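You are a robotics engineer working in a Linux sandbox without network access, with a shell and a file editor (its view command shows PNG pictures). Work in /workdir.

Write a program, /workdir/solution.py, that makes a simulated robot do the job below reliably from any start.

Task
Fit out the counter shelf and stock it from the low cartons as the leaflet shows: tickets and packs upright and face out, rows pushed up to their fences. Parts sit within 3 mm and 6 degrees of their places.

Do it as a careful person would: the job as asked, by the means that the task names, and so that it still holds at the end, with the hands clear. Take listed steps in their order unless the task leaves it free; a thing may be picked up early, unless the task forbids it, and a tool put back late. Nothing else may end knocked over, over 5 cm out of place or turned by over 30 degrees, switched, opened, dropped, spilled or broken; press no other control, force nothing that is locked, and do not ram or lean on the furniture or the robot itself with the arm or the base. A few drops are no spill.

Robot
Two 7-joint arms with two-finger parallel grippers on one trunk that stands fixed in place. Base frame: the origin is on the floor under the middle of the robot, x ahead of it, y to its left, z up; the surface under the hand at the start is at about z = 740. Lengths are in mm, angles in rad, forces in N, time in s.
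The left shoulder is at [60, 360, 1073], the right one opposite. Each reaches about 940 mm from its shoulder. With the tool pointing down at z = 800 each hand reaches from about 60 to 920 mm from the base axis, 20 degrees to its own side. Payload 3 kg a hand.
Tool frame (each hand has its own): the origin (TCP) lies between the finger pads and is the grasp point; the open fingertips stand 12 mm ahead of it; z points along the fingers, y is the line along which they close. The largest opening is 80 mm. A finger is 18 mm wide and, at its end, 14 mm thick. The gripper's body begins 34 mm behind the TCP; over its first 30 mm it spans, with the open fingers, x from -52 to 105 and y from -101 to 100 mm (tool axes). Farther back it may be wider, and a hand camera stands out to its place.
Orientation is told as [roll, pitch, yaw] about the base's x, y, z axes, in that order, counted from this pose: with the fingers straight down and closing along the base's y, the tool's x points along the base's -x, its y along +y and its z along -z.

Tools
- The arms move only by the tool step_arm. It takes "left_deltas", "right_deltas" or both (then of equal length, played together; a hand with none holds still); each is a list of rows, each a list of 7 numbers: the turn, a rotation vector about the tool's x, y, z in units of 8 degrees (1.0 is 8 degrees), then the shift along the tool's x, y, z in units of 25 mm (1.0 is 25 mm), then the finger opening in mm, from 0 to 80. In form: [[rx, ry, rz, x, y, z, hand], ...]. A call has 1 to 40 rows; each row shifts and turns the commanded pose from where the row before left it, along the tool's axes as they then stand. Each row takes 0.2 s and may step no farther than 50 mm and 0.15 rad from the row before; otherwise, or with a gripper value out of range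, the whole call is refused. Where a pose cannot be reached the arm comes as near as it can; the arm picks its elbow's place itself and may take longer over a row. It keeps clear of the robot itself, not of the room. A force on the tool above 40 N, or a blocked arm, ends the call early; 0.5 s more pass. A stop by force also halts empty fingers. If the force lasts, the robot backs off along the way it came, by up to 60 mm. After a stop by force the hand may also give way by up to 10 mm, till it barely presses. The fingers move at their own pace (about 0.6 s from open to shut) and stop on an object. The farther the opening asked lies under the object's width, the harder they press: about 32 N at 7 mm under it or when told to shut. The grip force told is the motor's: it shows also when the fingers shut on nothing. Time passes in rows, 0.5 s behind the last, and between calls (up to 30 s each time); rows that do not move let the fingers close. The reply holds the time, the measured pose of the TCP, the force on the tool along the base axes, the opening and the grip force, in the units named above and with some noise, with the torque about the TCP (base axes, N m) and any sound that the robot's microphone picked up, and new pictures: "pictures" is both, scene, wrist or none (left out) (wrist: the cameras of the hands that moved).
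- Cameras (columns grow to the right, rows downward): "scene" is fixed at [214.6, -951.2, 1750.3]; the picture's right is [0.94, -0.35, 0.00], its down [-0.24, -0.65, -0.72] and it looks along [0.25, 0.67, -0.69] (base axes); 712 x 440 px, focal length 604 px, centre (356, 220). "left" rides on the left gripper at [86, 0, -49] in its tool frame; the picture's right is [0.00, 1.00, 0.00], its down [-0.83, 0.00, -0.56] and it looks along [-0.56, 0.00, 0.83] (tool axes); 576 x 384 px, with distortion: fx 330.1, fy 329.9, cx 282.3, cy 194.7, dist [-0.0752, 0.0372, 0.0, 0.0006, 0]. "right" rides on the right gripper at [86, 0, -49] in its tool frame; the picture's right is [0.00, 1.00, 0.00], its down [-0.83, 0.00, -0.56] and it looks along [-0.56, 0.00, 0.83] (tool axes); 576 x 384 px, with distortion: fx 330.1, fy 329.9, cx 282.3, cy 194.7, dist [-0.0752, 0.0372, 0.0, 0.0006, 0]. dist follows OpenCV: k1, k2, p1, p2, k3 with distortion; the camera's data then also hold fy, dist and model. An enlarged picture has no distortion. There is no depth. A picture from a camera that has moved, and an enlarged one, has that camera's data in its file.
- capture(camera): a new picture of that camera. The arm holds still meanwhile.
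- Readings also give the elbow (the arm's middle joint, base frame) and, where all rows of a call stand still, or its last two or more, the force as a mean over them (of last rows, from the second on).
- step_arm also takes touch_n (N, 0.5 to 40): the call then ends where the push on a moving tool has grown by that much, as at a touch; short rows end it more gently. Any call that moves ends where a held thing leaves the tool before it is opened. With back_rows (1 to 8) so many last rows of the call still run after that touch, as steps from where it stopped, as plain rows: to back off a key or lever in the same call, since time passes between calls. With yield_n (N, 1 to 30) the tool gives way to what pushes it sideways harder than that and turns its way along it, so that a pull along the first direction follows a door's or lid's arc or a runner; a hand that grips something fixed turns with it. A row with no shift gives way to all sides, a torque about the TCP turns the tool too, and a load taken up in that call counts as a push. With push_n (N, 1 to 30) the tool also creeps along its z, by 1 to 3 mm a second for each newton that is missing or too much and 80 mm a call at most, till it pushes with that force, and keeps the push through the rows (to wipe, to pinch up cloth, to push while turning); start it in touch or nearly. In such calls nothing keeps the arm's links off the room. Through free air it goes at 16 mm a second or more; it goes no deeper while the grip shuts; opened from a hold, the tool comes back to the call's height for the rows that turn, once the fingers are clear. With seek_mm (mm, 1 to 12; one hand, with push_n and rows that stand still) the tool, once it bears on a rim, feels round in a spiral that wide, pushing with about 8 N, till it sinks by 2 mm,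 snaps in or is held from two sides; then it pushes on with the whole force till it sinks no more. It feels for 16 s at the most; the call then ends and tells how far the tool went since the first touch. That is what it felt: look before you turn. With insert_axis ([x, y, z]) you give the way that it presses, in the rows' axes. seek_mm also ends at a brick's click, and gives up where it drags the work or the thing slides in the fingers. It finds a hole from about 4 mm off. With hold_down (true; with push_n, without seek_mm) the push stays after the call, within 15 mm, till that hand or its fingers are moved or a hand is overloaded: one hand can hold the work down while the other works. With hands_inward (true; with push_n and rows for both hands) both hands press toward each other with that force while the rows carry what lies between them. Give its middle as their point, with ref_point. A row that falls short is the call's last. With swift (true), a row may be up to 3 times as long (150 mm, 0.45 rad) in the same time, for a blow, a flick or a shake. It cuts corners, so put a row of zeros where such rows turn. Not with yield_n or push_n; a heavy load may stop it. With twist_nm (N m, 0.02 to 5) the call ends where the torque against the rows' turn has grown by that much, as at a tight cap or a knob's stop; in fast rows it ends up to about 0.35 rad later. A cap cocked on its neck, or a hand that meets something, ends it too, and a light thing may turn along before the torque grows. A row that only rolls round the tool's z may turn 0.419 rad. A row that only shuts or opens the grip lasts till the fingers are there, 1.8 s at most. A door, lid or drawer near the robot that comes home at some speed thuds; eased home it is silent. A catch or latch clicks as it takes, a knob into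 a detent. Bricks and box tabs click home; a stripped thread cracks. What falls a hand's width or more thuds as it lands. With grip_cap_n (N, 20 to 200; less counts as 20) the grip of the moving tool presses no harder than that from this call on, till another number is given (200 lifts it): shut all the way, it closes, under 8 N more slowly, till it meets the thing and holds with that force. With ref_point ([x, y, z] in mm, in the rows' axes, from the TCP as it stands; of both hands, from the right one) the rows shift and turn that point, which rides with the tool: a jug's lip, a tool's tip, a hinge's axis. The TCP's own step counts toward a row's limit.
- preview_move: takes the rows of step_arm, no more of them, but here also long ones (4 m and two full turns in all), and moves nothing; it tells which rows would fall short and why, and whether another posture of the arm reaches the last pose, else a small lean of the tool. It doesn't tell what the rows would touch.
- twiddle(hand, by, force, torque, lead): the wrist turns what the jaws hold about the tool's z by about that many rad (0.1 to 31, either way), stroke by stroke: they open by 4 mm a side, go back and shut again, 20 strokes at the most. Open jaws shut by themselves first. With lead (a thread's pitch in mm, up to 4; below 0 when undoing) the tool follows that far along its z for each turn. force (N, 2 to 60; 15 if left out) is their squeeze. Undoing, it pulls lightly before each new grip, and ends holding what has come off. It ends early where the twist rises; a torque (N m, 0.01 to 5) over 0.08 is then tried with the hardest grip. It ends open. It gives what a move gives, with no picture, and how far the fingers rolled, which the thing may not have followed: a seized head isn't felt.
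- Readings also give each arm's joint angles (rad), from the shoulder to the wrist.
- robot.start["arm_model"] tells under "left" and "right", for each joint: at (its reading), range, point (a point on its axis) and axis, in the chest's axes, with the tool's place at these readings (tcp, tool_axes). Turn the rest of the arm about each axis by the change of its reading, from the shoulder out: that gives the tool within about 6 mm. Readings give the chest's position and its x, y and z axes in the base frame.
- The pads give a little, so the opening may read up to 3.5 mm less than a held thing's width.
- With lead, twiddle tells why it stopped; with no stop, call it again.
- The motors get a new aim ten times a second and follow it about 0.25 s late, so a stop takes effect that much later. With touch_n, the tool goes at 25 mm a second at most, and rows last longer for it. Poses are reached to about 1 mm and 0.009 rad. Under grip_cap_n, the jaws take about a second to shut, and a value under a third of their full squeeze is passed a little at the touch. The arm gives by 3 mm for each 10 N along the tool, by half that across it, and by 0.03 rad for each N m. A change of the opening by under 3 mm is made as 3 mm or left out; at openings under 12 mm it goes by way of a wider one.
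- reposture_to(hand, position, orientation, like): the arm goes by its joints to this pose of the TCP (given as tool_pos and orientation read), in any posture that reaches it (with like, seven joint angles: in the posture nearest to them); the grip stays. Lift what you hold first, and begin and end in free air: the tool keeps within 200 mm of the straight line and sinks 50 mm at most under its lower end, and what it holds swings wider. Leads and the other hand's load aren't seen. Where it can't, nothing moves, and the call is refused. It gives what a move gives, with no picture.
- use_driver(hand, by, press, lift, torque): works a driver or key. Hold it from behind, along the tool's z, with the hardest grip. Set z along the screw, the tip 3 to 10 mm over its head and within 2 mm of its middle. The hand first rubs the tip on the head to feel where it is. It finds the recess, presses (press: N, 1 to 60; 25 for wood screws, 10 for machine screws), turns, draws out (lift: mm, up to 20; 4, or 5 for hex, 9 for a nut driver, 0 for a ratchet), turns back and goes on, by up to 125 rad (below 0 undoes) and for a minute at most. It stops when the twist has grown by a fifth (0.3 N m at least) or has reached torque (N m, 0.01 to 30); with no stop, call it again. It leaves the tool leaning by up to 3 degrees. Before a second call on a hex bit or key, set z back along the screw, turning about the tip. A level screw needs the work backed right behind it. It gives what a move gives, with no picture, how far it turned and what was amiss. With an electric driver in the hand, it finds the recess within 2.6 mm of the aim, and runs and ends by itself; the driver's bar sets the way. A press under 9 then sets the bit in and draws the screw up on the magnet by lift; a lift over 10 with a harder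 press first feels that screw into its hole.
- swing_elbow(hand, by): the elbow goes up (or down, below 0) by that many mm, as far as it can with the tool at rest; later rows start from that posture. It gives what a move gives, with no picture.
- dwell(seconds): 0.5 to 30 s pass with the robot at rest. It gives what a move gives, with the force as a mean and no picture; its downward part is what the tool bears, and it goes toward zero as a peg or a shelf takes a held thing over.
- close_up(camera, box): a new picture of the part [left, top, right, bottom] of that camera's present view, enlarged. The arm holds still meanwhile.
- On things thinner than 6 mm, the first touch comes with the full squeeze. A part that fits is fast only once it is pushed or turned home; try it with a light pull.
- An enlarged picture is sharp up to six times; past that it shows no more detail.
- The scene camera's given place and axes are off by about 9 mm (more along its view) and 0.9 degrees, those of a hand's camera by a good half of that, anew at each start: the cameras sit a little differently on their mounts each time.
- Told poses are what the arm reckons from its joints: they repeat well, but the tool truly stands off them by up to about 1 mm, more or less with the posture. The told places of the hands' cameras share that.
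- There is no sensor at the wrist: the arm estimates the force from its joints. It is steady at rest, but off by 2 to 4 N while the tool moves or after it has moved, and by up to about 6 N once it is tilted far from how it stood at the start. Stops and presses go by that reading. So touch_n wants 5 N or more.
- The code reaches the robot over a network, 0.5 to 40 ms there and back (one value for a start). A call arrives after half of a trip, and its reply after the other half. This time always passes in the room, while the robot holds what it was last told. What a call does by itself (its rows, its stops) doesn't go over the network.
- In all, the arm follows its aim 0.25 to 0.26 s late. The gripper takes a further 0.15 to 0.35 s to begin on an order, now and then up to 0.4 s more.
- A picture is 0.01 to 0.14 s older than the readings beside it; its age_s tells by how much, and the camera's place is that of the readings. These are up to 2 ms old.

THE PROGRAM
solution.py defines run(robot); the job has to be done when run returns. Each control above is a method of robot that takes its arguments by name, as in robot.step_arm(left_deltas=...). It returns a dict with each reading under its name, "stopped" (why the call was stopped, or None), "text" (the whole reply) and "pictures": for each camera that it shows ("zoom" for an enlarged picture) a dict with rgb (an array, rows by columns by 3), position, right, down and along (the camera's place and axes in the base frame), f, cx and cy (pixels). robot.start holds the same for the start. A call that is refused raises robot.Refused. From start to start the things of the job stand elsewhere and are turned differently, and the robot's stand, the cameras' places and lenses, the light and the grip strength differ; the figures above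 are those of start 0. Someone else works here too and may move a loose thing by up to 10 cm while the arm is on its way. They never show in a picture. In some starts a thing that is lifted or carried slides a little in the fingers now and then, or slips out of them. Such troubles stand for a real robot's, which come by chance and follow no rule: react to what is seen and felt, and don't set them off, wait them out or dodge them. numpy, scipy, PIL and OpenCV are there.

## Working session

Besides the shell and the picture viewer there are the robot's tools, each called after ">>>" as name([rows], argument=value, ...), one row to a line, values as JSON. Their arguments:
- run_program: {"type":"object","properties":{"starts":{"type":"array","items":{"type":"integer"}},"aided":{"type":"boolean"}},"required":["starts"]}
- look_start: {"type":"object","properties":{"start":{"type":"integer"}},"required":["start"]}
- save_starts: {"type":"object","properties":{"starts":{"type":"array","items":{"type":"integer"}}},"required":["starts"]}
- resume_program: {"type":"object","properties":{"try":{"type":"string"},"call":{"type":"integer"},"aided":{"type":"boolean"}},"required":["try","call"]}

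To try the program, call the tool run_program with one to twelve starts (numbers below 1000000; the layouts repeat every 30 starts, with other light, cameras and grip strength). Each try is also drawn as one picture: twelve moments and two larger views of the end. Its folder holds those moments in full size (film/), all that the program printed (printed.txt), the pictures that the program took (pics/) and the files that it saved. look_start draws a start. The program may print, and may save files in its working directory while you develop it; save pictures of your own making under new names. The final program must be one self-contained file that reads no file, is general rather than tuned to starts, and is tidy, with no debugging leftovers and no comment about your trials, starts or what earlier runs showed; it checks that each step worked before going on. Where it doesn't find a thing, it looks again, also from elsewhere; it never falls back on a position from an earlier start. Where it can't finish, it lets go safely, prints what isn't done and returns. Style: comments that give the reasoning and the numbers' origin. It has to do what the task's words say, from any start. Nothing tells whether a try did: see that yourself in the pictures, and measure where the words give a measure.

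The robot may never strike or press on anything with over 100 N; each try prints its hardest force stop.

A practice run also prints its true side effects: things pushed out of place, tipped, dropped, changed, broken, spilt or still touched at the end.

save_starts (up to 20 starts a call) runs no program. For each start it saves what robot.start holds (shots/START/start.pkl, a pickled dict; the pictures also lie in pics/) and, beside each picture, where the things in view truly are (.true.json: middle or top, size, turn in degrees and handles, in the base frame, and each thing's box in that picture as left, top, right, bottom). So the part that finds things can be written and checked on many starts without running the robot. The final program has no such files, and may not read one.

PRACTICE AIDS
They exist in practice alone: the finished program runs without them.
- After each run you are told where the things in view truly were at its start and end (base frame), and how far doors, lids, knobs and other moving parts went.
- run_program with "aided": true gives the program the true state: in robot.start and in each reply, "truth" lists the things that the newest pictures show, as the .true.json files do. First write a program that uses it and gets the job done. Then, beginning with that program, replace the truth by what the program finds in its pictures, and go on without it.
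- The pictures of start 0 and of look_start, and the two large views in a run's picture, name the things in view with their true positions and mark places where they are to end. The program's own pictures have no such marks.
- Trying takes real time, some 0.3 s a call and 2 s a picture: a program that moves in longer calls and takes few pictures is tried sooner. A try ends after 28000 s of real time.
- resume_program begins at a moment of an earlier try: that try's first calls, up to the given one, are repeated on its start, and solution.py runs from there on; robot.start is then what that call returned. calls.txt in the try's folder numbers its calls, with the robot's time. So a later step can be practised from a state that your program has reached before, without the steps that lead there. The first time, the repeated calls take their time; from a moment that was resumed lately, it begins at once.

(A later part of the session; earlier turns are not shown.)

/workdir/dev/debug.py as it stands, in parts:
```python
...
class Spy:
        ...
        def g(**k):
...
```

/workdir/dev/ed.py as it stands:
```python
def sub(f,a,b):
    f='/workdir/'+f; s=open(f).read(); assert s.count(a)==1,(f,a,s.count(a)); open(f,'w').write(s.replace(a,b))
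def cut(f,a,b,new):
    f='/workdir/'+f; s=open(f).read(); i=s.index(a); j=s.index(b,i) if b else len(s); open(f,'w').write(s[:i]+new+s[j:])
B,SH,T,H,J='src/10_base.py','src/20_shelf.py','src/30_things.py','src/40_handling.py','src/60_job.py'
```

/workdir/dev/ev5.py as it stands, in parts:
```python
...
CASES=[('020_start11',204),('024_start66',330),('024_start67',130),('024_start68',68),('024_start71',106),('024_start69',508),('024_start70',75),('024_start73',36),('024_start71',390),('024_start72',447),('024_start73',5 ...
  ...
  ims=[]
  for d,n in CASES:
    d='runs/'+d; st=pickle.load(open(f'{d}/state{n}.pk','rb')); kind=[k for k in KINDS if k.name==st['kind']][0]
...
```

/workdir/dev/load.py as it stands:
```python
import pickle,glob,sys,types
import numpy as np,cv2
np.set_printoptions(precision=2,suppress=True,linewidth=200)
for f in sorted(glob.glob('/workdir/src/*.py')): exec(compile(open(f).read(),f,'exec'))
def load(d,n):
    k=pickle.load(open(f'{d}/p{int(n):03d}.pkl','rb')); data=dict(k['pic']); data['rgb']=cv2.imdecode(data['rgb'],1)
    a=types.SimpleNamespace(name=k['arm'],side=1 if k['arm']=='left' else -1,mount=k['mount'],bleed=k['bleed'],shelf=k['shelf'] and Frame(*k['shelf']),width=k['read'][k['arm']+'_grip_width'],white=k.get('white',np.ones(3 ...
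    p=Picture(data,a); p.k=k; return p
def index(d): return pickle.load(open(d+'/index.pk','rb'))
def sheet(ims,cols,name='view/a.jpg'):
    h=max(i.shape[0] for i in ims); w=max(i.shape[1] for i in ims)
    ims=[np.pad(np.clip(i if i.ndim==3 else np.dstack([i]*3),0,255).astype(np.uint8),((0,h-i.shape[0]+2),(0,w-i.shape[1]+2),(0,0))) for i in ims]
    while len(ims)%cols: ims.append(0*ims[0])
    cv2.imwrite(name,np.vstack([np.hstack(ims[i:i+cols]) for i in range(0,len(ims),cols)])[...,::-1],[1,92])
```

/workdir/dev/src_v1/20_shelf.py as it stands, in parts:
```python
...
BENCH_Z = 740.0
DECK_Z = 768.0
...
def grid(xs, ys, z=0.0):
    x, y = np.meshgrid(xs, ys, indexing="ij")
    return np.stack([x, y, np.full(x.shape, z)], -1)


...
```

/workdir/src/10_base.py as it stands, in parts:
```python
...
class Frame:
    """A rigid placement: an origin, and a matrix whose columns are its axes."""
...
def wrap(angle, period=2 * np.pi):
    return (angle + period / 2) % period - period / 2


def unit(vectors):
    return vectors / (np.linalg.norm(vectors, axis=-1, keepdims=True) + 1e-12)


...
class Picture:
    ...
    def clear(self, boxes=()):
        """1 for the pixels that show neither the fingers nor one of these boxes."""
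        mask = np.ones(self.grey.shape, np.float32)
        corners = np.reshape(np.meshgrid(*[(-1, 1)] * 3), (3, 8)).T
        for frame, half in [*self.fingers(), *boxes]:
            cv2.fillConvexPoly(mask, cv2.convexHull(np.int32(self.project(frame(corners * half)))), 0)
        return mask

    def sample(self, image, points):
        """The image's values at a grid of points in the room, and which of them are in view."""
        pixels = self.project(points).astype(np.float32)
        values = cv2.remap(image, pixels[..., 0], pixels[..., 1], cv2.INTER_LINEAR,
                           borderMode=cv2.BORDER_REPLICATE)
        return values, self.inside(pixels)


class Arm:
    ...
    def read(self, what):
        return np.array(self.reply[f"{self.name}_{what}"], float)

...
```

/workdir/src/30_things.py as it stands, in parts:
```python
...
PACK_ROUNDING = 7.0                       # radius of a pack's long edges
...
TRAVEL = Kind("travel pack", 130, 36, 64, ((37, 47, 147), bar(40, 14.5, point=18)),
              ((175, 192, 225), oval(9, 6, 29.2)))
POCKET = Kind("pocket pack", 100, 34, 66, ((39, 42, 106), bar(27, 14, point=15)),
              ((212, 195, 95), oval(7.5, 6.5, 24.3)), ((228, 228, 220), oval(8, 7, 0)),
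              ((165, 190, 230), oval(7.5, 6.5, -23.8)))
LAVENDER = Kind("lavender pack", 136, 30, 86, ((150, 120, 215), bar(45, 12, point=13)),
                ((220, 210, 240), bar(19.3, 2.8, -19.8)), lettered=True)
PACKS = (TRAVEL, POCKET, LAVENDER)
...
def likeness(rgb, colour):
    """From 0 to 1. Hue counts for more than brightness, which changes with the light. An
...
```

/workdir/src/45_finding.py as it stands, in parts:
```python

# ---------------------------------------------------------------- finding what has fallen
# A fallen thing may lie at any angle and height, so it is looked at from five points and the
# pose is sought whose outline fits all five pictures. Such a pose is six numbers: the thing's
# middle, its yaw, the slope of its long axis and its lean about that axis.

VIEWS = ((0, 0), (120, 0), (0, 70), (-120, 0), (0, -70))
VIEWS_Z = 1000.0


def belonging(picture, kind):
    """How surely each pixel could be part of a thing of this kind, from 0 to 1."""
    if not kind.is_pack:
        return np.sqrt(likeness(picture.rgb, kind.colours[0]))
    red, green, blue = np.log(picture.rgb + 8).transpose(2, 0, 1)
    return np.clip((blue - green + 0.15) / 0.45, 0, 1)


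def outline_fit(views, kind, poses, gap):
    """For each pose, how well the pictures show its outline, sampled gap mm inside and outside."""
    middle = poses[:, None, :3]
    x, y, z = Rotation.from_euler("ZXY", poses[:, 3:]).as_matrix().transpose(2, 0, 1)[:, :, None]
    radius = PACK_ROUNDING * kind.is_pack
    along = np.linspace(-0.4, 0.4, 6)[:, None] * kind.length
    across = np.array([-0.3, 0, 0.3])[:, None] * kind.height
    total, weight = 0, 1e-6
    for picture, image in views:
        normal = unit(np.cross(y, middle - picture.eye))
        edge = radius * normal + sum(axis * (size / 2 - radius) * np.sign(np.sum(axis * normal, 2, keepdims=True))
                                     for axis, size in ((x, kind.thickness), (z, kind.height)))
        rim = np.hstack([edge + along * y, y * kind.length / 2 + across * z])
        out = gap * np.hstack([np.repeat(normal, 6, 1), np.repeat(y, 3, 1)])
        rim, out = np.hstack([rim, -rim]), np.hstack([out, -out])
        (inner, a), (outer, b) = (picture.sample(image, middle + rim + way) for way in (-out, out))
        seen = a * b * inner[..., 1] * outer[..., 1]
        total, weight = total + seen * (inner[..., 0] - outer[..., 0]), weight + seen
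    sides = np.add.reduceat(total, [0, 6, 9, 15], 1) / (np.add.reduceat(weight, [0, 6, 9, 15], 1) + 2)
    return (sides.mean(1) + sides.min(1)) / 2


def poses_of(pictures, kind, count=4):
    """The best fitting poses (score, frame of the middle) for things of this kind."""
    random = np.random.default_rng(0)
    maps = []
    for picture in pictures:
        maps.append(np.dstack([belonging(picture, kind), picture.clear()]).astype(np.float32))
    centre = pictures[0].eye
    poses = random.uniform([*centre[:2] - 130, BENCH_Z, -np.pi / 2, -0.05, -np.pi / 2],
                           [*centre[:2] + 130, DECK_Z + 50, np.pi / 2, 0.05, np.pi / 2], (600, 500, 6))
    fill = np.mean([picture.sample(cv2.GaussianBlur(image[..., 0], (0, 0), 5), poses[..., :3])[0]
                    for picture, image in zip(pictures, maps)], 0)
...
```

```bash
cd /workdir && cat > dev/harvest2.py <<'EOF'
exec(open('/workdir/dev/load.py').read())
def skin(kind,turns,power=3.0):
    s,c=np.sin(turns),np.cos(turns); a,b=kind.thickness/2,kind.height/2
    r=(abs(s/a)**power+abs(c/b)**power)**(-1/power); x,z=r*s,r*c
    n=unit(np.stack([np.sign(x)*abs(x/a)**(power-1)/a,0*x,np.sign(z)*abs(z/b)**(power-1)/b],-1))
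    return x,z,n
tops=pickle.load(open('dev/skins.pk','rb')); out={}
for kind,ns in zip(PACKS,((48,48),(80,84),(122,116))):
    t=np.linspace(-np.pi,np.pi,2001); x,z,n=skin(kind,t); arc=np.r_[0,np.cumsum(np.hypot(np.diff(x),np.diff(z)))]
    t=np.interp(np.arange(0,arc[-1],1.0),arc,t); x,z,n=skin(kind,t); ys=np.arange(-kind.length/2,kind.length/2+.1,1.0)
    P=np.stack(np.broadcast_arrays(x[:,None],ys[None],z[:,None]),-1); N=n[:,None]
    tot=0; wt=0
    for d,n0,way in zip(('runs/040_start68','runs/041_start66'),ns,(1,-1)):
        ps=[load(d,n0+k) for k in (0,2,4,6,8)]
        views=[(p,cv2.GaussianBlur(np.dstack([belonging(p,kind),p.clear()]).astype(np.float32),(0,0),1.5)) for p in ps[:1]]
        e=ps[0].eye; G=np.array([[e[0]+dx,e[1]+dy,767+kind.thickness/2,a,0,way*np.pi/2] for dx in np.arange(-30,10,.5) for dy in np.arange(-3,3.1,.5) for a in (-.01,0,.01)])
        s=outline_fit(views,kind,G,3); g=G[s.argmax()]; print(kind.name,g,s.max())
        fr=Frame(g[:3],Rotation.from_euler('ZXY',g[3:]).as_matrix())
        for p in ps:
            W=fr(P); v,ok=p.sample(np.dstack([p.rgb,p.clear()]),W); f=np.sum(unit(p.eye-W)*(N@fr.axes.T),-1)
            w=ok*v[...,3]*np.maximum(f-.3,0)**2; tot=tot+w[...,None]*v[...,:3]; wt=wt+w
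    top=tops[kind.name]; L=len(top)
    w=np.maximum(n[:,2]-.6,0)[:,None]*5*~np.isnan(top[...,0]); c=w[...,None]*np.nan_to_num(top)
    mirror=(L//2-np.arange(L))%L
    tot=tot+c+c[mirror]; wt=wt+w+w[mirror]
    out[kind.name]=tot/(wt[...,None]+1e-9)
pickle.dump(out,open('dev/skins2.pk','wb'))
def pale(v): return v[...,1]/(v[...,2]+8)
sheet([cv2.resize(v[::-1,::-1],None,fx=2,fy=2) for v in out.values()]+[cv2.resize(gaussian_filter(pale(v),3.5)[::-1,::-1]*220,None,fx=2,fy=2) for v in out.values()],6)
EOF
python3 dev/harvest2.py 2>&1 | grep -v Warn
```

```text
travel pack [576.81 189.18 785.     0.01   0.     1.57] 0.27430466
travel pack [529.1  191.01 785.    -0.01   0.    -1.57] 0.36068282
pocket pack [569.2   51.21 784.     0.01   0.     1.57] 0.24258575
pocket pack [530.15  48.96 784.    -0.01   0.    -1.57] 0.29485187
lavender pack [583.58 -92.87 782.    -0.01   0.     1.57] 0.34015632
lavender pack [527.53 -91.69 782.     0.01   0.    -1.57] 0.3775544
```

View /workdir/view/a.jpg

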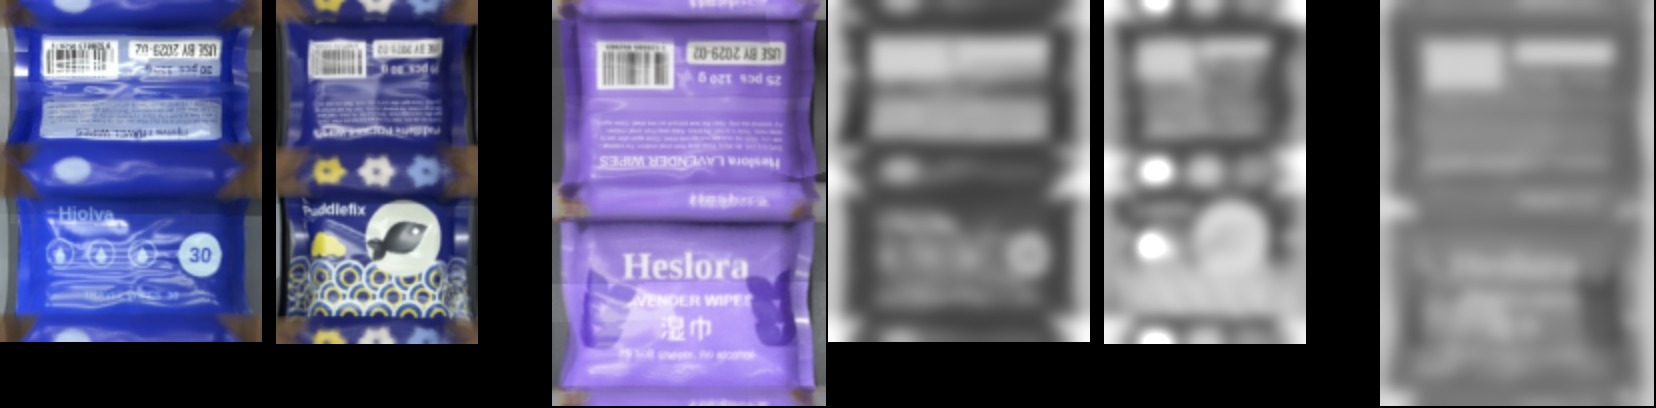

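```bash
cd /workdir && cat > dev/mkprint.py <<'EOF'
exec(open('/workdir/dev/load.py').read())
S=pickle.load(open('dev/skins2.pk','rb'))
for kind,nm in zip(PACKS,('TRAVEL','POCKET','LAVENDER')):
    v=S[kind.name]; f=np.clip((v[...,1]+8)/(v[...,2]+8),0.25,0.95); L=len(f)
    f=np.pad(f,((0,0),(15,15)),constant_values=.95); f=gaussian_filter(f,3.5,mode=('wrap','nearest'))
    rows=2*round(L/20); cols=int(kind.length/10)+1
    ys=(np.arange(cols)-(cols-1)/2)*10
    g=map_coordinates(f,np.meshgrid(np.arange(rows)*L/rows,ys+kind.length/2+15,indexing='ij'),order=1)
    words=[''.join(str(int(round((x-.25)/.7*9))) for x in r) for r in g]
    import textwrap
    lines=textwrap.wrap(' '.join(words),92)
    print(f'    {nm}: wrapper({nm}, """\n        '+'\n        '.join(lines)+'"""),')
EOF
python3 dev/mkprint.py > /tmp/prints.txt; cat /tmp/prints.txt
python3 - <<'EOF'
P=open('/tmp/prints.txt').read()
open('/workdir/src/45_finding.py','w').write('''

# ---------------------------------------------------------------- finding what has fallen
# A fallen thing may lie at any angle and height, so it is looked at from five points and the
# pose is sought that fits all five pictures. Such a pose is six numbers: the thing's middle, its
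# yaw, the slope of its long axis and its lean about that axis.

VIEWS = ((0, 0), (120, 0), (0, 70), (-120, 0), (0, -70))
VIEWS_Z = 1000.0


def wrapper(kind, rows):
    """Points 10 mm apart on a pack, from its middle, with their normals and their paleness."""
    paleness = np.array([[int(digit) for digit in row] for row in rows.split()], float)
    turn = np.linspace(-np.pi, np.pi, 721)
    half = np.array([kind.thickness, 1, kind.height]) / 2
    ring = np.transpose([np.sin(turn), 0 * turn, np.cos(turn)])
    ring /= np.linalg.norm(ring / half, 3, axis=1)[:, None]      # between an oval and a box
    arc = np.cumsum(np.linalg.norm(np.diff(ring, axis=0), axis=1))
    count, across = paleness.shape
    ring = ring[np.searchsorted(arc, np.arange(count) * arc[-1] / count)]
    points = ring[:, None] + np.outer(10 * (np.arange(across) - (across - 1) / 2), [0, 1, 0])
    return points.reshape(-1, 3), np.repeat(unit(ring * abs(ring) / half ** 3), across, 0), paleness.ravel()


# How pale the packs' print is (green over blue, 0 to 9), read off hand camera pictures. Each
# group runs along the pack; the groups go round it from the foot over the face and the top.
WRAPPERS = {
'''+P+'''}


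def belonging(picture, kind):
    """How surely each pixel has the colour of a thing of this kind, from 0 to 1."""
    if kind.is_pack:
        return np.clip((0.95 - (picture.rgb[..., 1] + 8) / (picture.rgb[..., 2] + 8)) / 0.7, 0, 1)
    return np.sqrt(likeness(picture.rgb, kind.colours[0]))


def axes_of(poses):
    return Rotation.from_euler("ZXY", poses[..., 3:]).as_matrix()


def print_fit(views, kind, poses, _):
    """For each pose of a pack, the correlation of its print with the pictures."""
    points, normals, paleness = WRAPPERS[kind]
    turned = axes_of(poses).transpose(0, 2, 1)
    points, normals = poses[:, None, :3] + points @ turned, normals @ turned
    total, weight = 0, 0
    for picture, image in views:
        values, inside = picture.sample(image, points)
        facing = np.sum(unit(picture.eye - points) * normals, 2)
        share = inside * values[..., 1] * np.maximum(facing - 0.15, 0) + 1e-6
        seen, model = (v - np.average(v, 1, share, keepdims=True)
                       for v in (-values[..., 0], paleness + 0 * share))
        spread = np.average(seen ** 2, 1, share) + 0.002
        total += np.sum(share * seen * model, 1) / np.sqrt(spread * np.average(model ** 2, 1, share) + 1e-9)
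        weight += share.sum(1)
    return total / (weight + 0.2 * len(paleness))


def outline_fit(views, kind, poses, gap):
    """For each pose, how well the pictures show its outline, sampled gap mm inside and outside."""
    middle = poses[:, None, :3]
    x, y, z = axes_of(poses).transpose(2, 0, 1)[:, :, None]
    radius = PACK_ROUNDING * kind.is_pack
    along = np.linspace(-0.4, 0.4, 6)[:, None] * kind.length
    across = np.array([-0.3, 0, 0.3])[:, None] * kind.height
    total, weight = 0, 1e-6
    for picture, image in views:
        normal = unit(np.cross(y, middle - picture.eye))
        edge = radius * normal + sum(axis * (size / 2 - radius) * np.sign(np.sum(axis * normal, 2, keepdims=True))
                                     for axis, size in ((x, kind.thickness), (z, kind.height)))
        rim = np.hstack([edge + along * y, y * kind.length / 2 + across * z])
        out = gap * np.hstack([np.repeat(normal, 6, 1), np.repeat(y, 3, 1)])
        rim, out = np.hstack([rim, -rim]), np.hstack([out, -out])
        (inner, a), (outer, b) = (picture.sample(image, middle + rim + way) for way in (-out, out))
        seen = a * b * inner[..., 1] * outer[..., 1]
        total, weight = total + seen * (inner[..., 0] - outer[..., 0]), weight + seen
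    sides = np.add.reduceat(total, [0, 6, 9, 15], 1) / (np.add.reduceat(weight, [0, 6, 9, 15], 1) + 2)
    return (sides.mean(1) + sides.min(1)) / 2


def poses_of(pictures, kind, count=4):
    """The best fitting poses (score, frame of the middle) for things of this kind."""
    random = np.random.default_rng(0)
    maps = []
    for picture in pictures:
        maps.append(np.dstack([belonging(picture, kind), picture.clear()]).astype(np.float32))
    centre = pictures[0].eye

    def fit(*a):
        return print_fit(*a) + 0.7 * outline_fit(*a) if kind.is_pack else outline_fit(*a)

    poses = random.uniform([*centre[:2] - 130, BENCH_Z, -np.pi, -0.05, -np.pi / 2],
                           [*centre[:2] + 130, DECK_Z + 50, np.pi, 0.05, np.pi / 2], (600, 500, 6))
    fill = np.mean([picture.sample(cv2.GaussianBlur(image[..., 0], (0, 0), 5), poses[..., :3])[0]
                    for picture, image in zip(pictures, maps)], 0)
    poses = poses.reshape(-1, 6)[np.argsort(-(fill * random.random(fill.shape) ** 0.3).ravel())[:20000]]
    for gap, keep in ((7, 400), (4, 120), (3, 40)):
        views = [(picture, cv2.GaussianBlur(image, (0, 0), (1.4 if kind.is_pack else 0.7) * gap)) for picture, image in zip(pictures, maps)]
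        scores = fit(views, kind, poses, gap)
        best = np.argsort(-scores)
        cells = np.round(poses[best] / [12, 12, 12, 0.3, 1, 0.5])
        best = best[np.sort(np.unique(cells, axis=0, return_index=True)[1])[:keep]]
        poses, scores = poses[best], scores[best]
        tries = 1200 // keep
        for step in np.geomspace(0.8, 0.2, 16) * gap:
            moved = poses + random.normal(size=(tries, *poses.shape)) * step * [1, 1, 1, 0.025, 0.02, 0.05]
            fits = fit(views, kind, moved.reshape(-1, 6), gap).reshape(tries, -1)
            better = fits.max(0) > scores
            poses[better] = moved[fits.argmax(0), np.arange(len(poses))][better]
            scores = np.maximum(scores, fits.max(0))
    found = []
    for i in np.argsort(-scores):
        if all(np.linalg.norm(poses[i, :3] - other.origin) > 20 for _, other in found):
            found.append((scores[i], Frame(poses[i, :3], axes_of(poses[i]))))
    return found[:count]
''')
EOF
sed -i "s/  for d,n in CASES:/  for d,n in [CASES[int(i)] for i in sys.argv[1:]] or CASES:/" dev/ev5.py; python3 dev/ev5.py 1 5 8 9 10 11 12 13
```

```text
    TRAVEL: wrapper(TRAVEL, """
        96222233376269 98422111232379 94233343444249 94245444553249 94476565655249 94476555555249
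        94233335665249 94222222333249 98422112232379 96222233376269 96322222222269 93477777766428
        93477777787339 93244456655349 94366777888469 93588998999549 93455555555339 97321122232269"""),
    POCKET: wrapper(POCKET, """
        98666958879 98454544589 98888888888 98888888889 96799878879 95799978869 84799956469
        84488656548 98444544479 98666958879 98433434479 95455566449 93455666449 93355665449
        94455688749 94677899849 82555555439 97433534579"""),
    LAVENDER: wrapper(LAVENDER, """
        86556665444479 85444444444457 84455556556647 84345556666448 95335577776549 95236767876548
        95335666665448 85457777776657 84445555555557 85444444444468 86556665544479 74444444444447
        73555566666548 84455565556548 84445555555548 84445555566538 84555556999737 74788887999737
        74566665666636 74444444444447"""),
runs/024_start66 330 travel pack 19.9
    0.71 [ 312. -276.  775.] [ -3.   2. -37.] (array([ 0. ,  0.4, -0.4]), -4.0, 44)
    0.51 [ 387. -285.  785.] [173.   1.   6.] (array([74.8, -8.7, 10.3]), -4.0, 44)
    0.48 [ 279. -288.  758.] [-176.    0.  -35.] (array([-33. , -11.5, -16.8]), -4.0, 44)
runs/024_start69 508 lavender pack 20.7
    0.82 [ 592. -293.  755.] [ 4.  3. 95.] (array([  10.4, -214.3,  -56.4]), 0.0, 0)
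    0.52 [ 568. -292.  748.] [177.  -3. -34.] (array([ -14.4, -212.8,  -63. ]), 0.0, 0)
    0.52 [ 620. -293.  755.] [ -6.   4. -70.] (array([   8.1, -213.5,  -56.2]), 0.0, 0)
runs/024_start71 390 travel pack 18.3
    0.72 [696. 505. 773.] [ 14.  -2. -21.] (array([-0.2,  0.8, -3.8]), 14.0, 32)
    0.6 [781. 524. 784.] [11.  3. -7.] (array([84.9, 19.9,  7.4]), 14.0, 32)
    0.58 [675. 512. 762.] [-7. -5. 25.] (array([-21.4,   7.8, -15.3]), 14.0, 32)
runs/024_start72 447 pocket pack 13.9
    0.52 [707. 371. 778.] [113. -12.  87.] (array([-22.7, -64.2,   0.9]), 8.0, 0)
    0.51 [698. 424. 786.] [-81.  13. -90.] (array([-31.6, -11.4,   9.2]), 8.0, 0)
    0.51 [445. 437. 792.] [-14.  10.  90.] (array([-136.8,   31.5,   31.2]), 15.0, 90)
runs/024_start73 527 pocket pack 15.4
    0.54 [515. 493. 749.] [177.   4.  36.] (array([ 15.3,  -0.4, -25.8]), -4.0, 46)
    0.54 [473. 481. 766.] [ 92.  12. -88.] (array([-26.6, -11.9,  -9.3]), -4.0, 46)
    0.53 [500. 493. 763.] [ -1.  -1. -26.] (array([  0.2,   0. , -11.6]), -4.0, 46)
runs/024_start67 425 pocket pack 13.8
    0.63 [ 537. -232.  775.] [-175.    3.    8.] (array([-171. , -668. ,   -2.4]), -14.0, 0)
    0.49 [ 442. -208.  797.] [-24.  -6.  75.] (array([-265.7, -643.6,   19.5]), -14.0, 0)
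    0.48 [ 438. -194.  781.] [-34.   7.  86.] (array([-270.3, -630.2,    4.2]), -14.0, 0)
runs/024_start71 578 lavender pack 20.3
    0.55 [ 777. -210.  783.] [ 1. -5. -1.] (array([ 183.7, -690.9,   -3.9]), 14.0, 0)
    0.47 [ 743. -202.  785.] [ 90. -21.  90.] (array([ 149.8, -682.7,   -2. ]), 14.0, 0)
    0.46 [ 778. -208.  759.] [-1. -0. -5.] (array([ 185.3, -688.5,  -28.4]), 14.0, 0)
runs/024_start74 503 lavender pack 20.7
    0.59 [ 480. -253.  785.] [-3. -5. -2.] (array([ -53.5, -221.9,  -26.2]), 0.0, 0)
    0.47 [ 482. -253.  761.] [-3. -3. -7.] (array([ -51.8, -222.3,  -50. ]), 0.0, 0)
    0.45 [ 509. -234.  774.] [-91. -30.  94.] (array([ -25.2, -202.9,  -36.8]), 0.0, 0)
```

```bash
cd /workdir && cat > /tmp/e.py <<'EOF'
exec(open('/workdir/dev/ed.py').read()); F='src/45_finding.py'
import subprocess
s=open('dev/mkprint.py').read().replace("cols=int(kind.length/10)+1","cols=int(kind.length/10)-2").replace("0.25,0.95","0.25,1.15").replace("/.7*9","/.9*9")
open('dev/mkprint.py','w').write(s)
P=subprocess.check_output(['python3','dev/mkprint.py']).decode()
cut(F,'WRAPPERS = {','def belonging','WRAPPERS = {\n'+P+'}\n\n\n')
cut(F,'def belonging','def axes_of','''def features(picture, kind):
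    """For each pixel: whether it is clear of the fingers, how surely it could be part of a thing
    of this kind, and how pale it is. A pack is blue all over, but for its finely drawn print."""
    pale = np.clip((picture.rgb[..., 1] + 8) / (picture.rgb[..., 2] + 8), 0.25, 1.15)
    if kind.is_pack:
        belongs = cv2.morphologyEx(np.clip((0.95 - pale) / 0.3, 0, 1), cv2.MORPH_CLOSE, np.ones((13, 13)))
    else:
        belongs = np.sqrt(likeness(picture.rgb, kind.colours[0]))
    return np.dstack([belongs, picture.clear(), pale]).astype(np.float32)


def overhang(kind, slope, lean):
    """How far a thing reaches above and below its middle."""
    radius = PACK_ROUNDING * kind.is_pack
    return (radius + abs(np.sin(lean)) * (kind.thickness / 2 - radius) + 0.4 * kind.length * abs(np.sin(slope))
            + abs(np.cos(lean)) * (kind.height / 2 - radius))


''')
sub(F,"(-values[..., 0], paleness","(values[..., 2], paleness")
cut(F,"    maps = []","    fill = ",'''    maps = [features(picture, kind) for picture in pictures]
    centre = pictures[0].eye

    def fit(*a):
        poses = a[2]
        sunk = np.maximum(BENCH_Z - 1 + overhang(kind, *poses[:, 4:].T) - poses[:, 2], 0)
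        return (print_fit(*a) + 0.7 * outline_fit(*a) if kind.is_pack else outline_fit(*a)) - 0.02 * sunk

    poses = random.uniform([*centre[:2] - 130, BENCH_Z, -np.pi, -0.05, -np.pi / 2],
                           [*centre[:2] + 130, DECK_Z, np.pi, 0.05, np.pi / 2], (600, 500, 6))
    poses[..., 2] += overhang(kind, poses[..., 4], poses[..., 5])
''')
EOF
python3 /tmp/e.py; python3 dev/ev5.py 1 5 8 9 > /tmp/a & python3 dev/ev5.py 10 11 12 13 > /tmp/b; wait; cat /tmp/a /tmp/b
```

```text
runs/024_start66 330 travel pack 15.4
    0.72 [ 310. -276.  775.] [ -5.   2. -31.] (array([-2.3, -0.1, -0.4]), -4.0, 44)
    0.48 [ 323. -275.  800.] [ -6.   7. -20.] (array([11. ,  1.4, 24.9]), -4.0, 44)
    0.47 [ 401. -295.  788.] [-24.   9. -19.] (array([ 89.4, -19. ,  12.9]), -4.0, 44)
runs/024_start69 508 lavender pack 16.8
    0.74 [ 592. -292.  756.] [ 3.  0. 94.] (array([  10.2, -213. ,  -54.8]), 0.0, 0)
    0.57 [ 588. -203.  764.] [ 2.  6. 92.] (array([   6.3, -123.7,  -47.3]), 0.0, 0)
    0.54 [ 594. -383.  758.] [-180.    4.   91.] (array([  11.6, -303.7,  -52.6]), 0.0, 0)
runs/024_start71 390 travel pack 15.9
    0.64 [697. 505. 773.] [ 13.  -0. -25.] (array([ 1. ,  1.4, -3.6]), 14.0, 32)
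    0.51 [638. 526. 777.] [113.  -6. -63.] (array([-57.6,  21.7,   0.4]), 14.0, 32)
    0.5 [581. 487. 790.] [-169.   18.  -20.] (array([-115.1,  -17.1,   12.9]), 14.0, 32)
runs/024_start72 447 pocket pack 11.5
    0.93 [582. 406. 758.] [15. -1. 90.] (array([-0.3,  0.6, -2.6]), 15.0, 90)
    0.58 [642. 410. 760.] [11.  4. 88.] (array([60.3,  4.7, -1.3]), 15.0, 90)
    0.57 [710. 476. 787.] [-108.   -3.   92.] (array([-19.9,  40.7,   9.9]), 8.0, 0)
runs/024_start73 527 pocket pack 12.5
    0.57 [534. 491. 763.] [168.   2.  77.] (array([ 33.9,  -1.8, -11.8]), -4.0, 46)
    0.56 [495. 558. 774.] [-131.  -14.   72.] (array([-5.1, 65.3, -1.5]), -4.0, 46)
    0.51 [514. 545. 764.] [-161.   -2.   79.] (array([ 14.3,  51.8, -11.3]), -4.0, 46)
runs/024_start67 425 pocket pack 12.4
    0.64 [ 534. -230.  773.] [-177.    1.    1.] (array([-174.4, -665.9,   -3.9]), -14.0, 0)
    0.56 [ 554. -200.  777.] [165.  18.  73.] (array([-153.8, -635.7,   -0.3]), -14.0, 0)
    0.56 [ 437. -275.  786.] [-17.  -3.  87.] (array([-271.1, -711.3,    9.5]), -14.0, 0)
runs/024_start71 578 lavender pack 18.0
    0.56 [ 733. -145.  774.] [73. -7. 67.] (array([ 140. , -626.4,  -12.9]), 14.0, 0)
    0.53 [ 737. -240.  781.] [ 88. -18.  97.] (array([ 144.1, -721. ,   -6.3]), 14.0, 0)
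    0.52 [ 730. -205.  761.] [72. -2. 96.] (array([ 136.8, -686.5,  -25.5]), 14.0, 0)
runs/024_start74 503 lavender pack 18.1
    0.6 [ 430. -198.  772.] [84. -1. 65.] (array([-104.1, -167. ,  -38.8]), 0.0, 0)
    0.59 [ 481. -252.  783.] [-4. -1. -3.] (array([ -52.7, -221. ,  -27.7]), 0.0, 0)
    0.57 [ 519. -292.  774.] [-114.   -9.   70.] (array([ -15.4, -261.2,  -36.5]), 0.0, 0)
```

```bash
cd /workdir && cat > /tmp/e.py <<'EOF'
exec(open('/workdir/dev/ed.py').read()); F='src/45_finding.py'
cut(F,'def print_fit','def outline_fit','''def print_fit(views, kind, poses):
    """For each pose of a pack, the correlation of its print with the pictures, less what is too
    pale, too blue or no part of a pack at all."""
    points, normals, paleness = WRAPPERS[kind]
    turned = axes_of(poses).transpose(0, 2, 1)
    points, normals = poses[:, None, :3] + points @ turned, normals @ turned
    sums = 0
    for picture, image in views:
        values, inside = picture.sample(image, points)
        belongs, clear, pale = values.transpose(2, 0, 1)
        share = inside * clear * np.maximum(np.sum(unit(picture.eye - points) * normals, 2) - 0.2, 0) + 1e-6
        sums += np.array([np.sum(share * term, 1) for term in
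                          (1, belongs, pale, paleness, pale ** 2, paleness ** 2, pale * paleness)])
    belongs, a, b, aa, bb, ab = sums[1:] / sums[0]
    correlation = (ab - a * b) / np.sqrt((aa - a * a + 0.001) * (bb - b * b) + 1e-9)
    return (correlation * sums[0] / (sums[0] + 0.1 * len(paleness))
            - np.sqrt(aa - 2 * ab + bb) - (1 - belongs))


''')
sub(F,"print_fit(*a) + 0.7","print_fit(*a[:3]) + 0.7")
sub(F,"paleness = np.array([[int(digit) for digit in row] for row in rows.split()], float)","paleness = 0.25 + 0.1 * np.array([[int(digit) for digit in row] for row in rows.split()])")
sub(F,"(1.4 if kind.is_pack else 0.7) * gap","(1.1 if kind.is_pack else 0.7) * gap")
EOF
python3 /tmp/e.py; python3 dev/ev5.py 1 5 8 9 > /tmp/a & python3 dev/ev5.py 10 11 12 13 > /tmp/b; wait; cat /tmp/a /tmp/b
```

```text
runs/024_start66 330 travel pack 14.7
    0.54 [ 310. -275.  774.] [ -4.   1. -30.] (array([-2.4,  0.9, -1. ]), -4.0, 44)
    0.24 [ 388. -284.  784.] [-4.  4. -8.] (array([76.5, -7.8,  9.4]), -4.0, 44)
    0.07 [ 315. -276.  795.] [-4.  4. -9.] (array([ 3.4, -0.4, 19.7]), -4.0, 44)
runs/024_start69 508 lavender pack 16.3
    0.75 [ 592. -292.  757.] [ 3. -0. 94.] (array([  10.2, -213.2,  -54.3]), 0.0, 0)
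    0.21 [ 592. -299.  775.] [  4.  24. -90.] (array([  10.1, -220.5,  -35.6]), 0.0, 0)
    0.2 [ 596. -289.  798.] [ -2.  44. -88.] (array([  13.5, -209.8,  -13. ]), 0.0, 0)
runs/024_start71 390 travel pack 15.0
    0.55 [694. 504. 773.] [ 13.  -0. -18.] (array([-1.8, -0.1, -3.5]), 14.0, 32)
    0.31 [588. 481. 788.] [-168.    3.   -9.] (array([-108.4,  -22.7,   10.8]), 14.0, 32)
    0.28 [781. 524. 788.] [11.  2. -8.] (array([84.7, 20.1, 11.1]), 14.0, 32)
runs/024_start72 447 pocket pack 12.0
    0.59 [582. 405. 759.] [14. -3. 90.] (array([-0.1,  0.3, -1.9]), 15.0, 90)
    0.34 [479. 423. 789.] [-173.    1.    3.] (array([-102.9,   17.9,   28. ]), 15.0, 90)
    0.29 [482. 403. 790.] [-172.   -1.    2.] (array([-100.4,   -2. ,   28.6]), 15.0, 90)
runs/024_start73 527 pocket pack 11.3
    0.31 [449. 501. 787.] [-2.  1.  9.] (array([-50.8,   7.9,  12. ]), -4.0, 46)
    0.22 [476. 500. 778.] [ 170.   14. -119.] (array([-23.5,   6.8,   2.7]), -4.0, 46)
    0.18 [500. 492. 773.] [ -4.  -0. -36.] (array([ 0. , -0.7, -2.2]), -4.0, 46)
runs/024_start67 425 pocket pack 11.7
    0.25 [ 660. -229.  789.] [-177.    4.    0.] (array([ -47.7, -665. ,   11.8]), -14.0, 0)
    0.25 [ 535. -230.  774.] [-177.    2.    4.] (array([-173. , -666. ,   -2.9]), -14.0, 0)
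    0.24 [ 464. -233.  791.] [ 1. -1. 13.] (array([-243.6, -669.5,   13.6]), -14.0, 0)
runs/024_start71 578 lavender pack 17.9
    0.48 [ 777. -211.  784.] [-1. -1. -1.] (array([ 184.3, -691.9,   -2.8]), 14.0, 0)
    -0.08 [ 783. -190.  795.] [ -1.  12. -10.] (array([ 190.2, -670.8,    7.7]), 14.0, 0)
    -0.21 [ 782. -176.  812.] [  2.  32. -14.] (array([ 189.2, -656.9,   24.6]), 14.0, 0)
runs/024_start74 503 lavender pack 17.5
    0.58 [ 480. -251.  786.] [-4.  1. -3.] (array([ -53.7, -220.5,  -25.2]), 0.0, 0)
    -0.01 [ 471. -233.  792.] [180. -10. -13.] (array([ -63.1, -202.1,  -18.6]), 0.0, 0)
    -0.11 [ 473. -212.  783.] [177.  -0. -13.] (array([ -61.5, -181.5,  -28.1]), 0.0, 0)
```

```bash
cd /workdir && cat > /tmp/v.py <<'EOF'
exec(open('/workdir/dev/harvest2.py').read().split('tops=')[0])
S=pickle.load(open('dev/skins2.pk','rb')); ims=[]
for kind,d,n,g in ((TRAVEL,'024_start66',330,[312,-276,775,-4,0,-44]),(TRAVEL,'024_start71',390,[696,504,777,14,0,-32]),(POCKET,'024_start73',527,[500,493,775,-4,0,-46])):
    t=np.linspace(-np.pi,np.pi,2001); x,z,nn=skin(kind,t); arc=np.r_[0,np.cumsum(np.hypot(np.diff(x),np.diff(z)))]
    t=np.interp(np.arange(0,arc[-1],1.0),arc,t); x,z,nn=skin(kind,t); ys=np.arange(-kind.length/2,kind.length/2+.1,1.0)
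    P=np.stack(np.broadcast_arrays(x[:,None],ys[None],z[:,None]),-1)
    fr=Frame(g[:3],Rotation.from_euler('ZXY',g[3:],True).as_matrix())
    ims.append(S[kind.name])
    for k in (8,10,12,14):
        p=load('runs/'+d,n+k); W=fr(P); v,ok=p.sample(p.rgb,W); f=np.sum(unit(p.eye-W)*(nn[:,None]@fr.axes.T),-1); ims.append(v*(f>0.1)[...,None])
sheet([cv2.resize(v[::-1,::-1],None,fx=2,fy=1.6) for v in ims],5)
EOF
python3 /tmp/v.py
```

```text
(no output)
```

View /workdir/view/a.jpg

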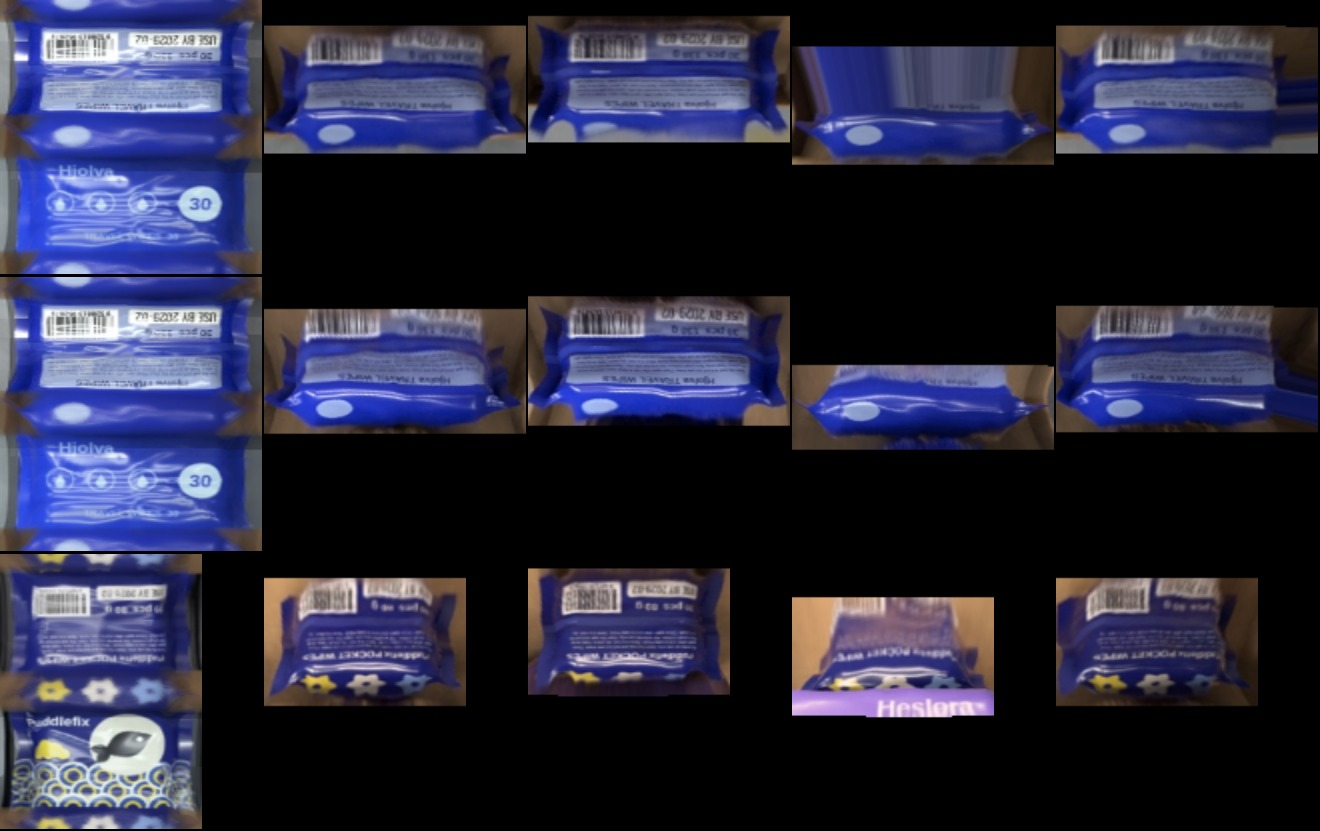

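```bash
cd /workdir && cat > /tmp/e.py <<'EOF'
exec(open('/workdir/dev/ed.py').read()); F='src/45_finding.py'
sub(F,"normals, 2) - 0.2, 0)","normals, 2) - 0.5, 0)")
cut(F,"    pale = np.clip((picture","    else:",'''    red, green, blue = cv2.GaussianBlur(picture.rgb, (0, 0), 0.7).transpose(2, 0, 1) + 8
    pale = np.clip(green / blue, 0.25, 1.15)
    if kind.is_pack:
        purple = np.clip(((red - green) / np.maximum(blue - green, 1) - 0.12) / 0.2, 0, 1)
        body = np.clip((0.95 - pale) / 0.25, 0, 1) * (purple if kind is LAVENDER else 1 - 0.8 * purple)
        belongs = cv2.morphologyEx(cv2.blur(body, (3, 3)), cv2.MORPH_CLOSE, np.ones((13, 13)))
''')
sub(F,"(1, belongs, pale,","(1, (1 - belongs) * (paleness < 0.75), pale,")
sub(F,"    belongs, a, b,","    foreign, a, b,")
sub(F,"- (1 - belongs))\n","- foreign)\n")
sub(F,"0.1 * len(paleness)","0.05 * len(paleness)")
EOF
python3 /tmp/e.py; python3 dev/ev5.py 1 5 8 9 > /tmp/a & python3 dev/ev5.py 10 11 12 13 > /tmp/b; wait; cat /tmp/a /tmp/b
```

```text
runs/024_start66 330 travel pack 16.1
    0.79 [ 309. -276.  774.] [ -5.   0. -31.] (array([-3.2,  0.3, -1.3]), -4.0, 44)
    0.14 [ 311. -277.  800.] [179.  -2.   3.] (array([-0.5, -0.5, 25.4]), -4.0, 44)
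    0.06 [ 343. -284.  785.] [-99.  12. -79.] (array([31. , -8.4, 10. ]), -4.0, 44)
runs/024_start69 508 lavender pack 16.4
    0.75 [ 592. -292.  757.] [ 4.  1. 92.] (array([  10. , -213.1,  -54.3]), 0.0, 0)
    0.29 [ 618. -293.  765.] [ -9.   0. -71.] (array([   6. , -213.6,  -45.6]), 0.0, 0)
    0.15 [ 582. -293.  779.] [ 5.  0. 41.] (array([   0.4, -213.7,  -32.4]), 0.0, 0)
runs/024_start71 390 travel pack 15.7
    0.7 [698. 504. 774.] [ 12.  -1. -27.] (array([ 1.5, -0. , -3.2]), 14.0, 32)
    0.17 [672. 498. 774.] [57. -1.  8.] (array([-24.4,  -6.3,  -3.1]), 14.0, 32)
    0.13 [693. 488. 786.] [-157.    4.   32.] (array([ -2.6, -16.2,   9.3]), 14.0, 32)
runs/024_start72 447 pocket pack 11.9
    0.98 [582. 405. 758.] [15. -2. 91.] (array([-0.1,  0.5, -2.5]), 15.0, 90)
    0.42 [705. 475. 790.] [-93. -17. 106.] (array([-25.3,  40. ,  13. ]), 8.0, 0)
    0.31 [631. 352. 767.] [ 96.  -3. 110.] (array([ 48.8, -53.4,   5.7]), 15.0, 90)
runs/024_start73 527 pocket pack 12.6
    0.49 [610. 358. 778.] [-76.  11.  60.] (array([ -97.2, -122.9,    0.7]), -3.0, 0)
    0.44 [601. 365. 796.] [-86.   7.  64.] (array([-105.7, -115.7,   19. ]), -3.0, 0)
    0.4 [635. 367. 792.] [-76.  13.  59.] (array([ -72.3, -114.4,   15.4]), -3.0, 0)
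runs/024_start67 425 pocket pack 11.3
    0.56 [ 534. -229.  772.] [-176.   -0.    2.] (array([-174.4, -664.6,   -4.8]), -14.0, 0)
    0.4 [ 616. -114.  771.] [95. -9. 70.] (array([ -92. , -550.1,   -6.1]), -14.0, 0)
    0.36 [ 507. -288.  788.] [123.  -4.  96.] (array([-200.8, -723.8,   10.6]), -14.0, 0)
runs/024_start71 578 lavender pack 17.0
    0.5 [ 779. -211.  783.] [-1. -0. -4.] (array([ 185.7, -692.1,   -3.9]), 14.0, 0)
    0.18 [ 788. -206.  807.] [ -1. -12. -23.] (array([ 194.5, -686.6,   19.9]), 14.0, 0)
    0.13 [ 763. -214.  796.] [174.  13. -26.] (array([ 170. , -695. ,    9.3]), 14.0, 0)
runs/024_start74 503 lavender pack 17.5
    0.08 [ 482. -251.  783.] [-4.  0. -4.] (array([ -52.4, -220.5,  -28.4]), 0.0, 0)
    -0.19 [ 494. -244.  802.] [ -2.  -0. -25.] (array([ -40.4, -213.2,   -9.4]), 0.0, 0)
    -0.21 [ 466. -243.  792.] [174.  -8. -28.] (array([ -67.5, -211.6,  -18.8]), 0.0, 0)
```

```bash
cd /workdir && cat > /tmp/v.py <<'EOF'
exec(open('/workdir/dev/load.py').read())
for d in sorted(glob.glob('runs/024_*')):
    ps=[load(d,f[-7:-4]) for f in sorted(glob.glob(d+'/p*.pkl'))[:14]]
    for h in ('left','right'):
        P=[p for p in ps if p.arm.name==h]; a=P[-1].arm; out=[]
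        for p in P[1:5]:
            p.arm=a
            v,ok=p.sample(p.rgb,a.shelf(grid(np.arange(10,140,5.),np.arange(-200,200,5.)))); m=np.median(v[ok],0); out.append(m/m[1])
        print(d[-2:],h[0],m,np.mean(out,0)[[0,2]],np.std(out,0)[[0,2]])
exec(open('/workdir/dev/ev5.py').read().split('if __name')[0])
ims=[]
for i in (8,10,13):
    d,n=CASES[i]; p=load('runs/'+d,n+8); ims+=[p.rgb]+[features(p,k)[...,0]*255 for k in (POCKET,LAVENDER)]
sheet([cv2.resize(i,None,fx=.7,fy=.7) for i in ims],3)
EOF
python3 /tmp/v.py
```

```text
66 l [60.44 61.14 67.59] [0.99 1.09] [0.   0.01]
66 r [ 93.62  96.87 104.86] [0.96 1.09] [0.   0.01]
67 l [97.69 95.79 99.12] [1.02 1.03] [0.   0.01]
67 r [97.51 96.86 99.45] [1.01 1.03] [0.   0.01]
68 l [84.51 87.45 96.95] [0.97 1.1 ] [0.   0.01]
68 r [74.15 81.   89.02] [0.91 1.11] [0.   0.01]
69 l [64.33 65.43 70.28] [0.99 1.07] [0. 0.]
69 r [72.87 73.   76.81] [0.99 1.06] [0.   0.01]
70 l [60.35 62.35 67.8 ] [0.97 1.09] [0.   0.01]
70 r [58.   63.12 69.75] [0.91 1.12] [0.   0.01]
71 l [56.03 57.34 66.  ] [0.97 1.14] [0. 0.]
71 r [65.66 66.09 72.95] [0.99 1.11] [0.   0.01]
72 l [60.14 61.58 70.  ] [0.98 1.13] [0. 0.]
72 r [71.13 71.73 79.06] [0.99 1.12] [0.   0.01]
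73 l [63.   59.88 63.06] [1.05 1.04] [0.   0.01]
73 r [83.45 87.99 95.87] [0.94 1.09] [0.   0.01]
74 l [75.77 83.65 97.29] [0.91 1.16] [0.   0.01]
74 r [68.8  75.   84.09] [0.91 1.14] [0.   0.01]
75 l [60.66 60.81 64.91] [1.   1.07] [0. 0.]
75 r [77.88 78.91 81.84] [0.99 1.04] [0. 0.]
```

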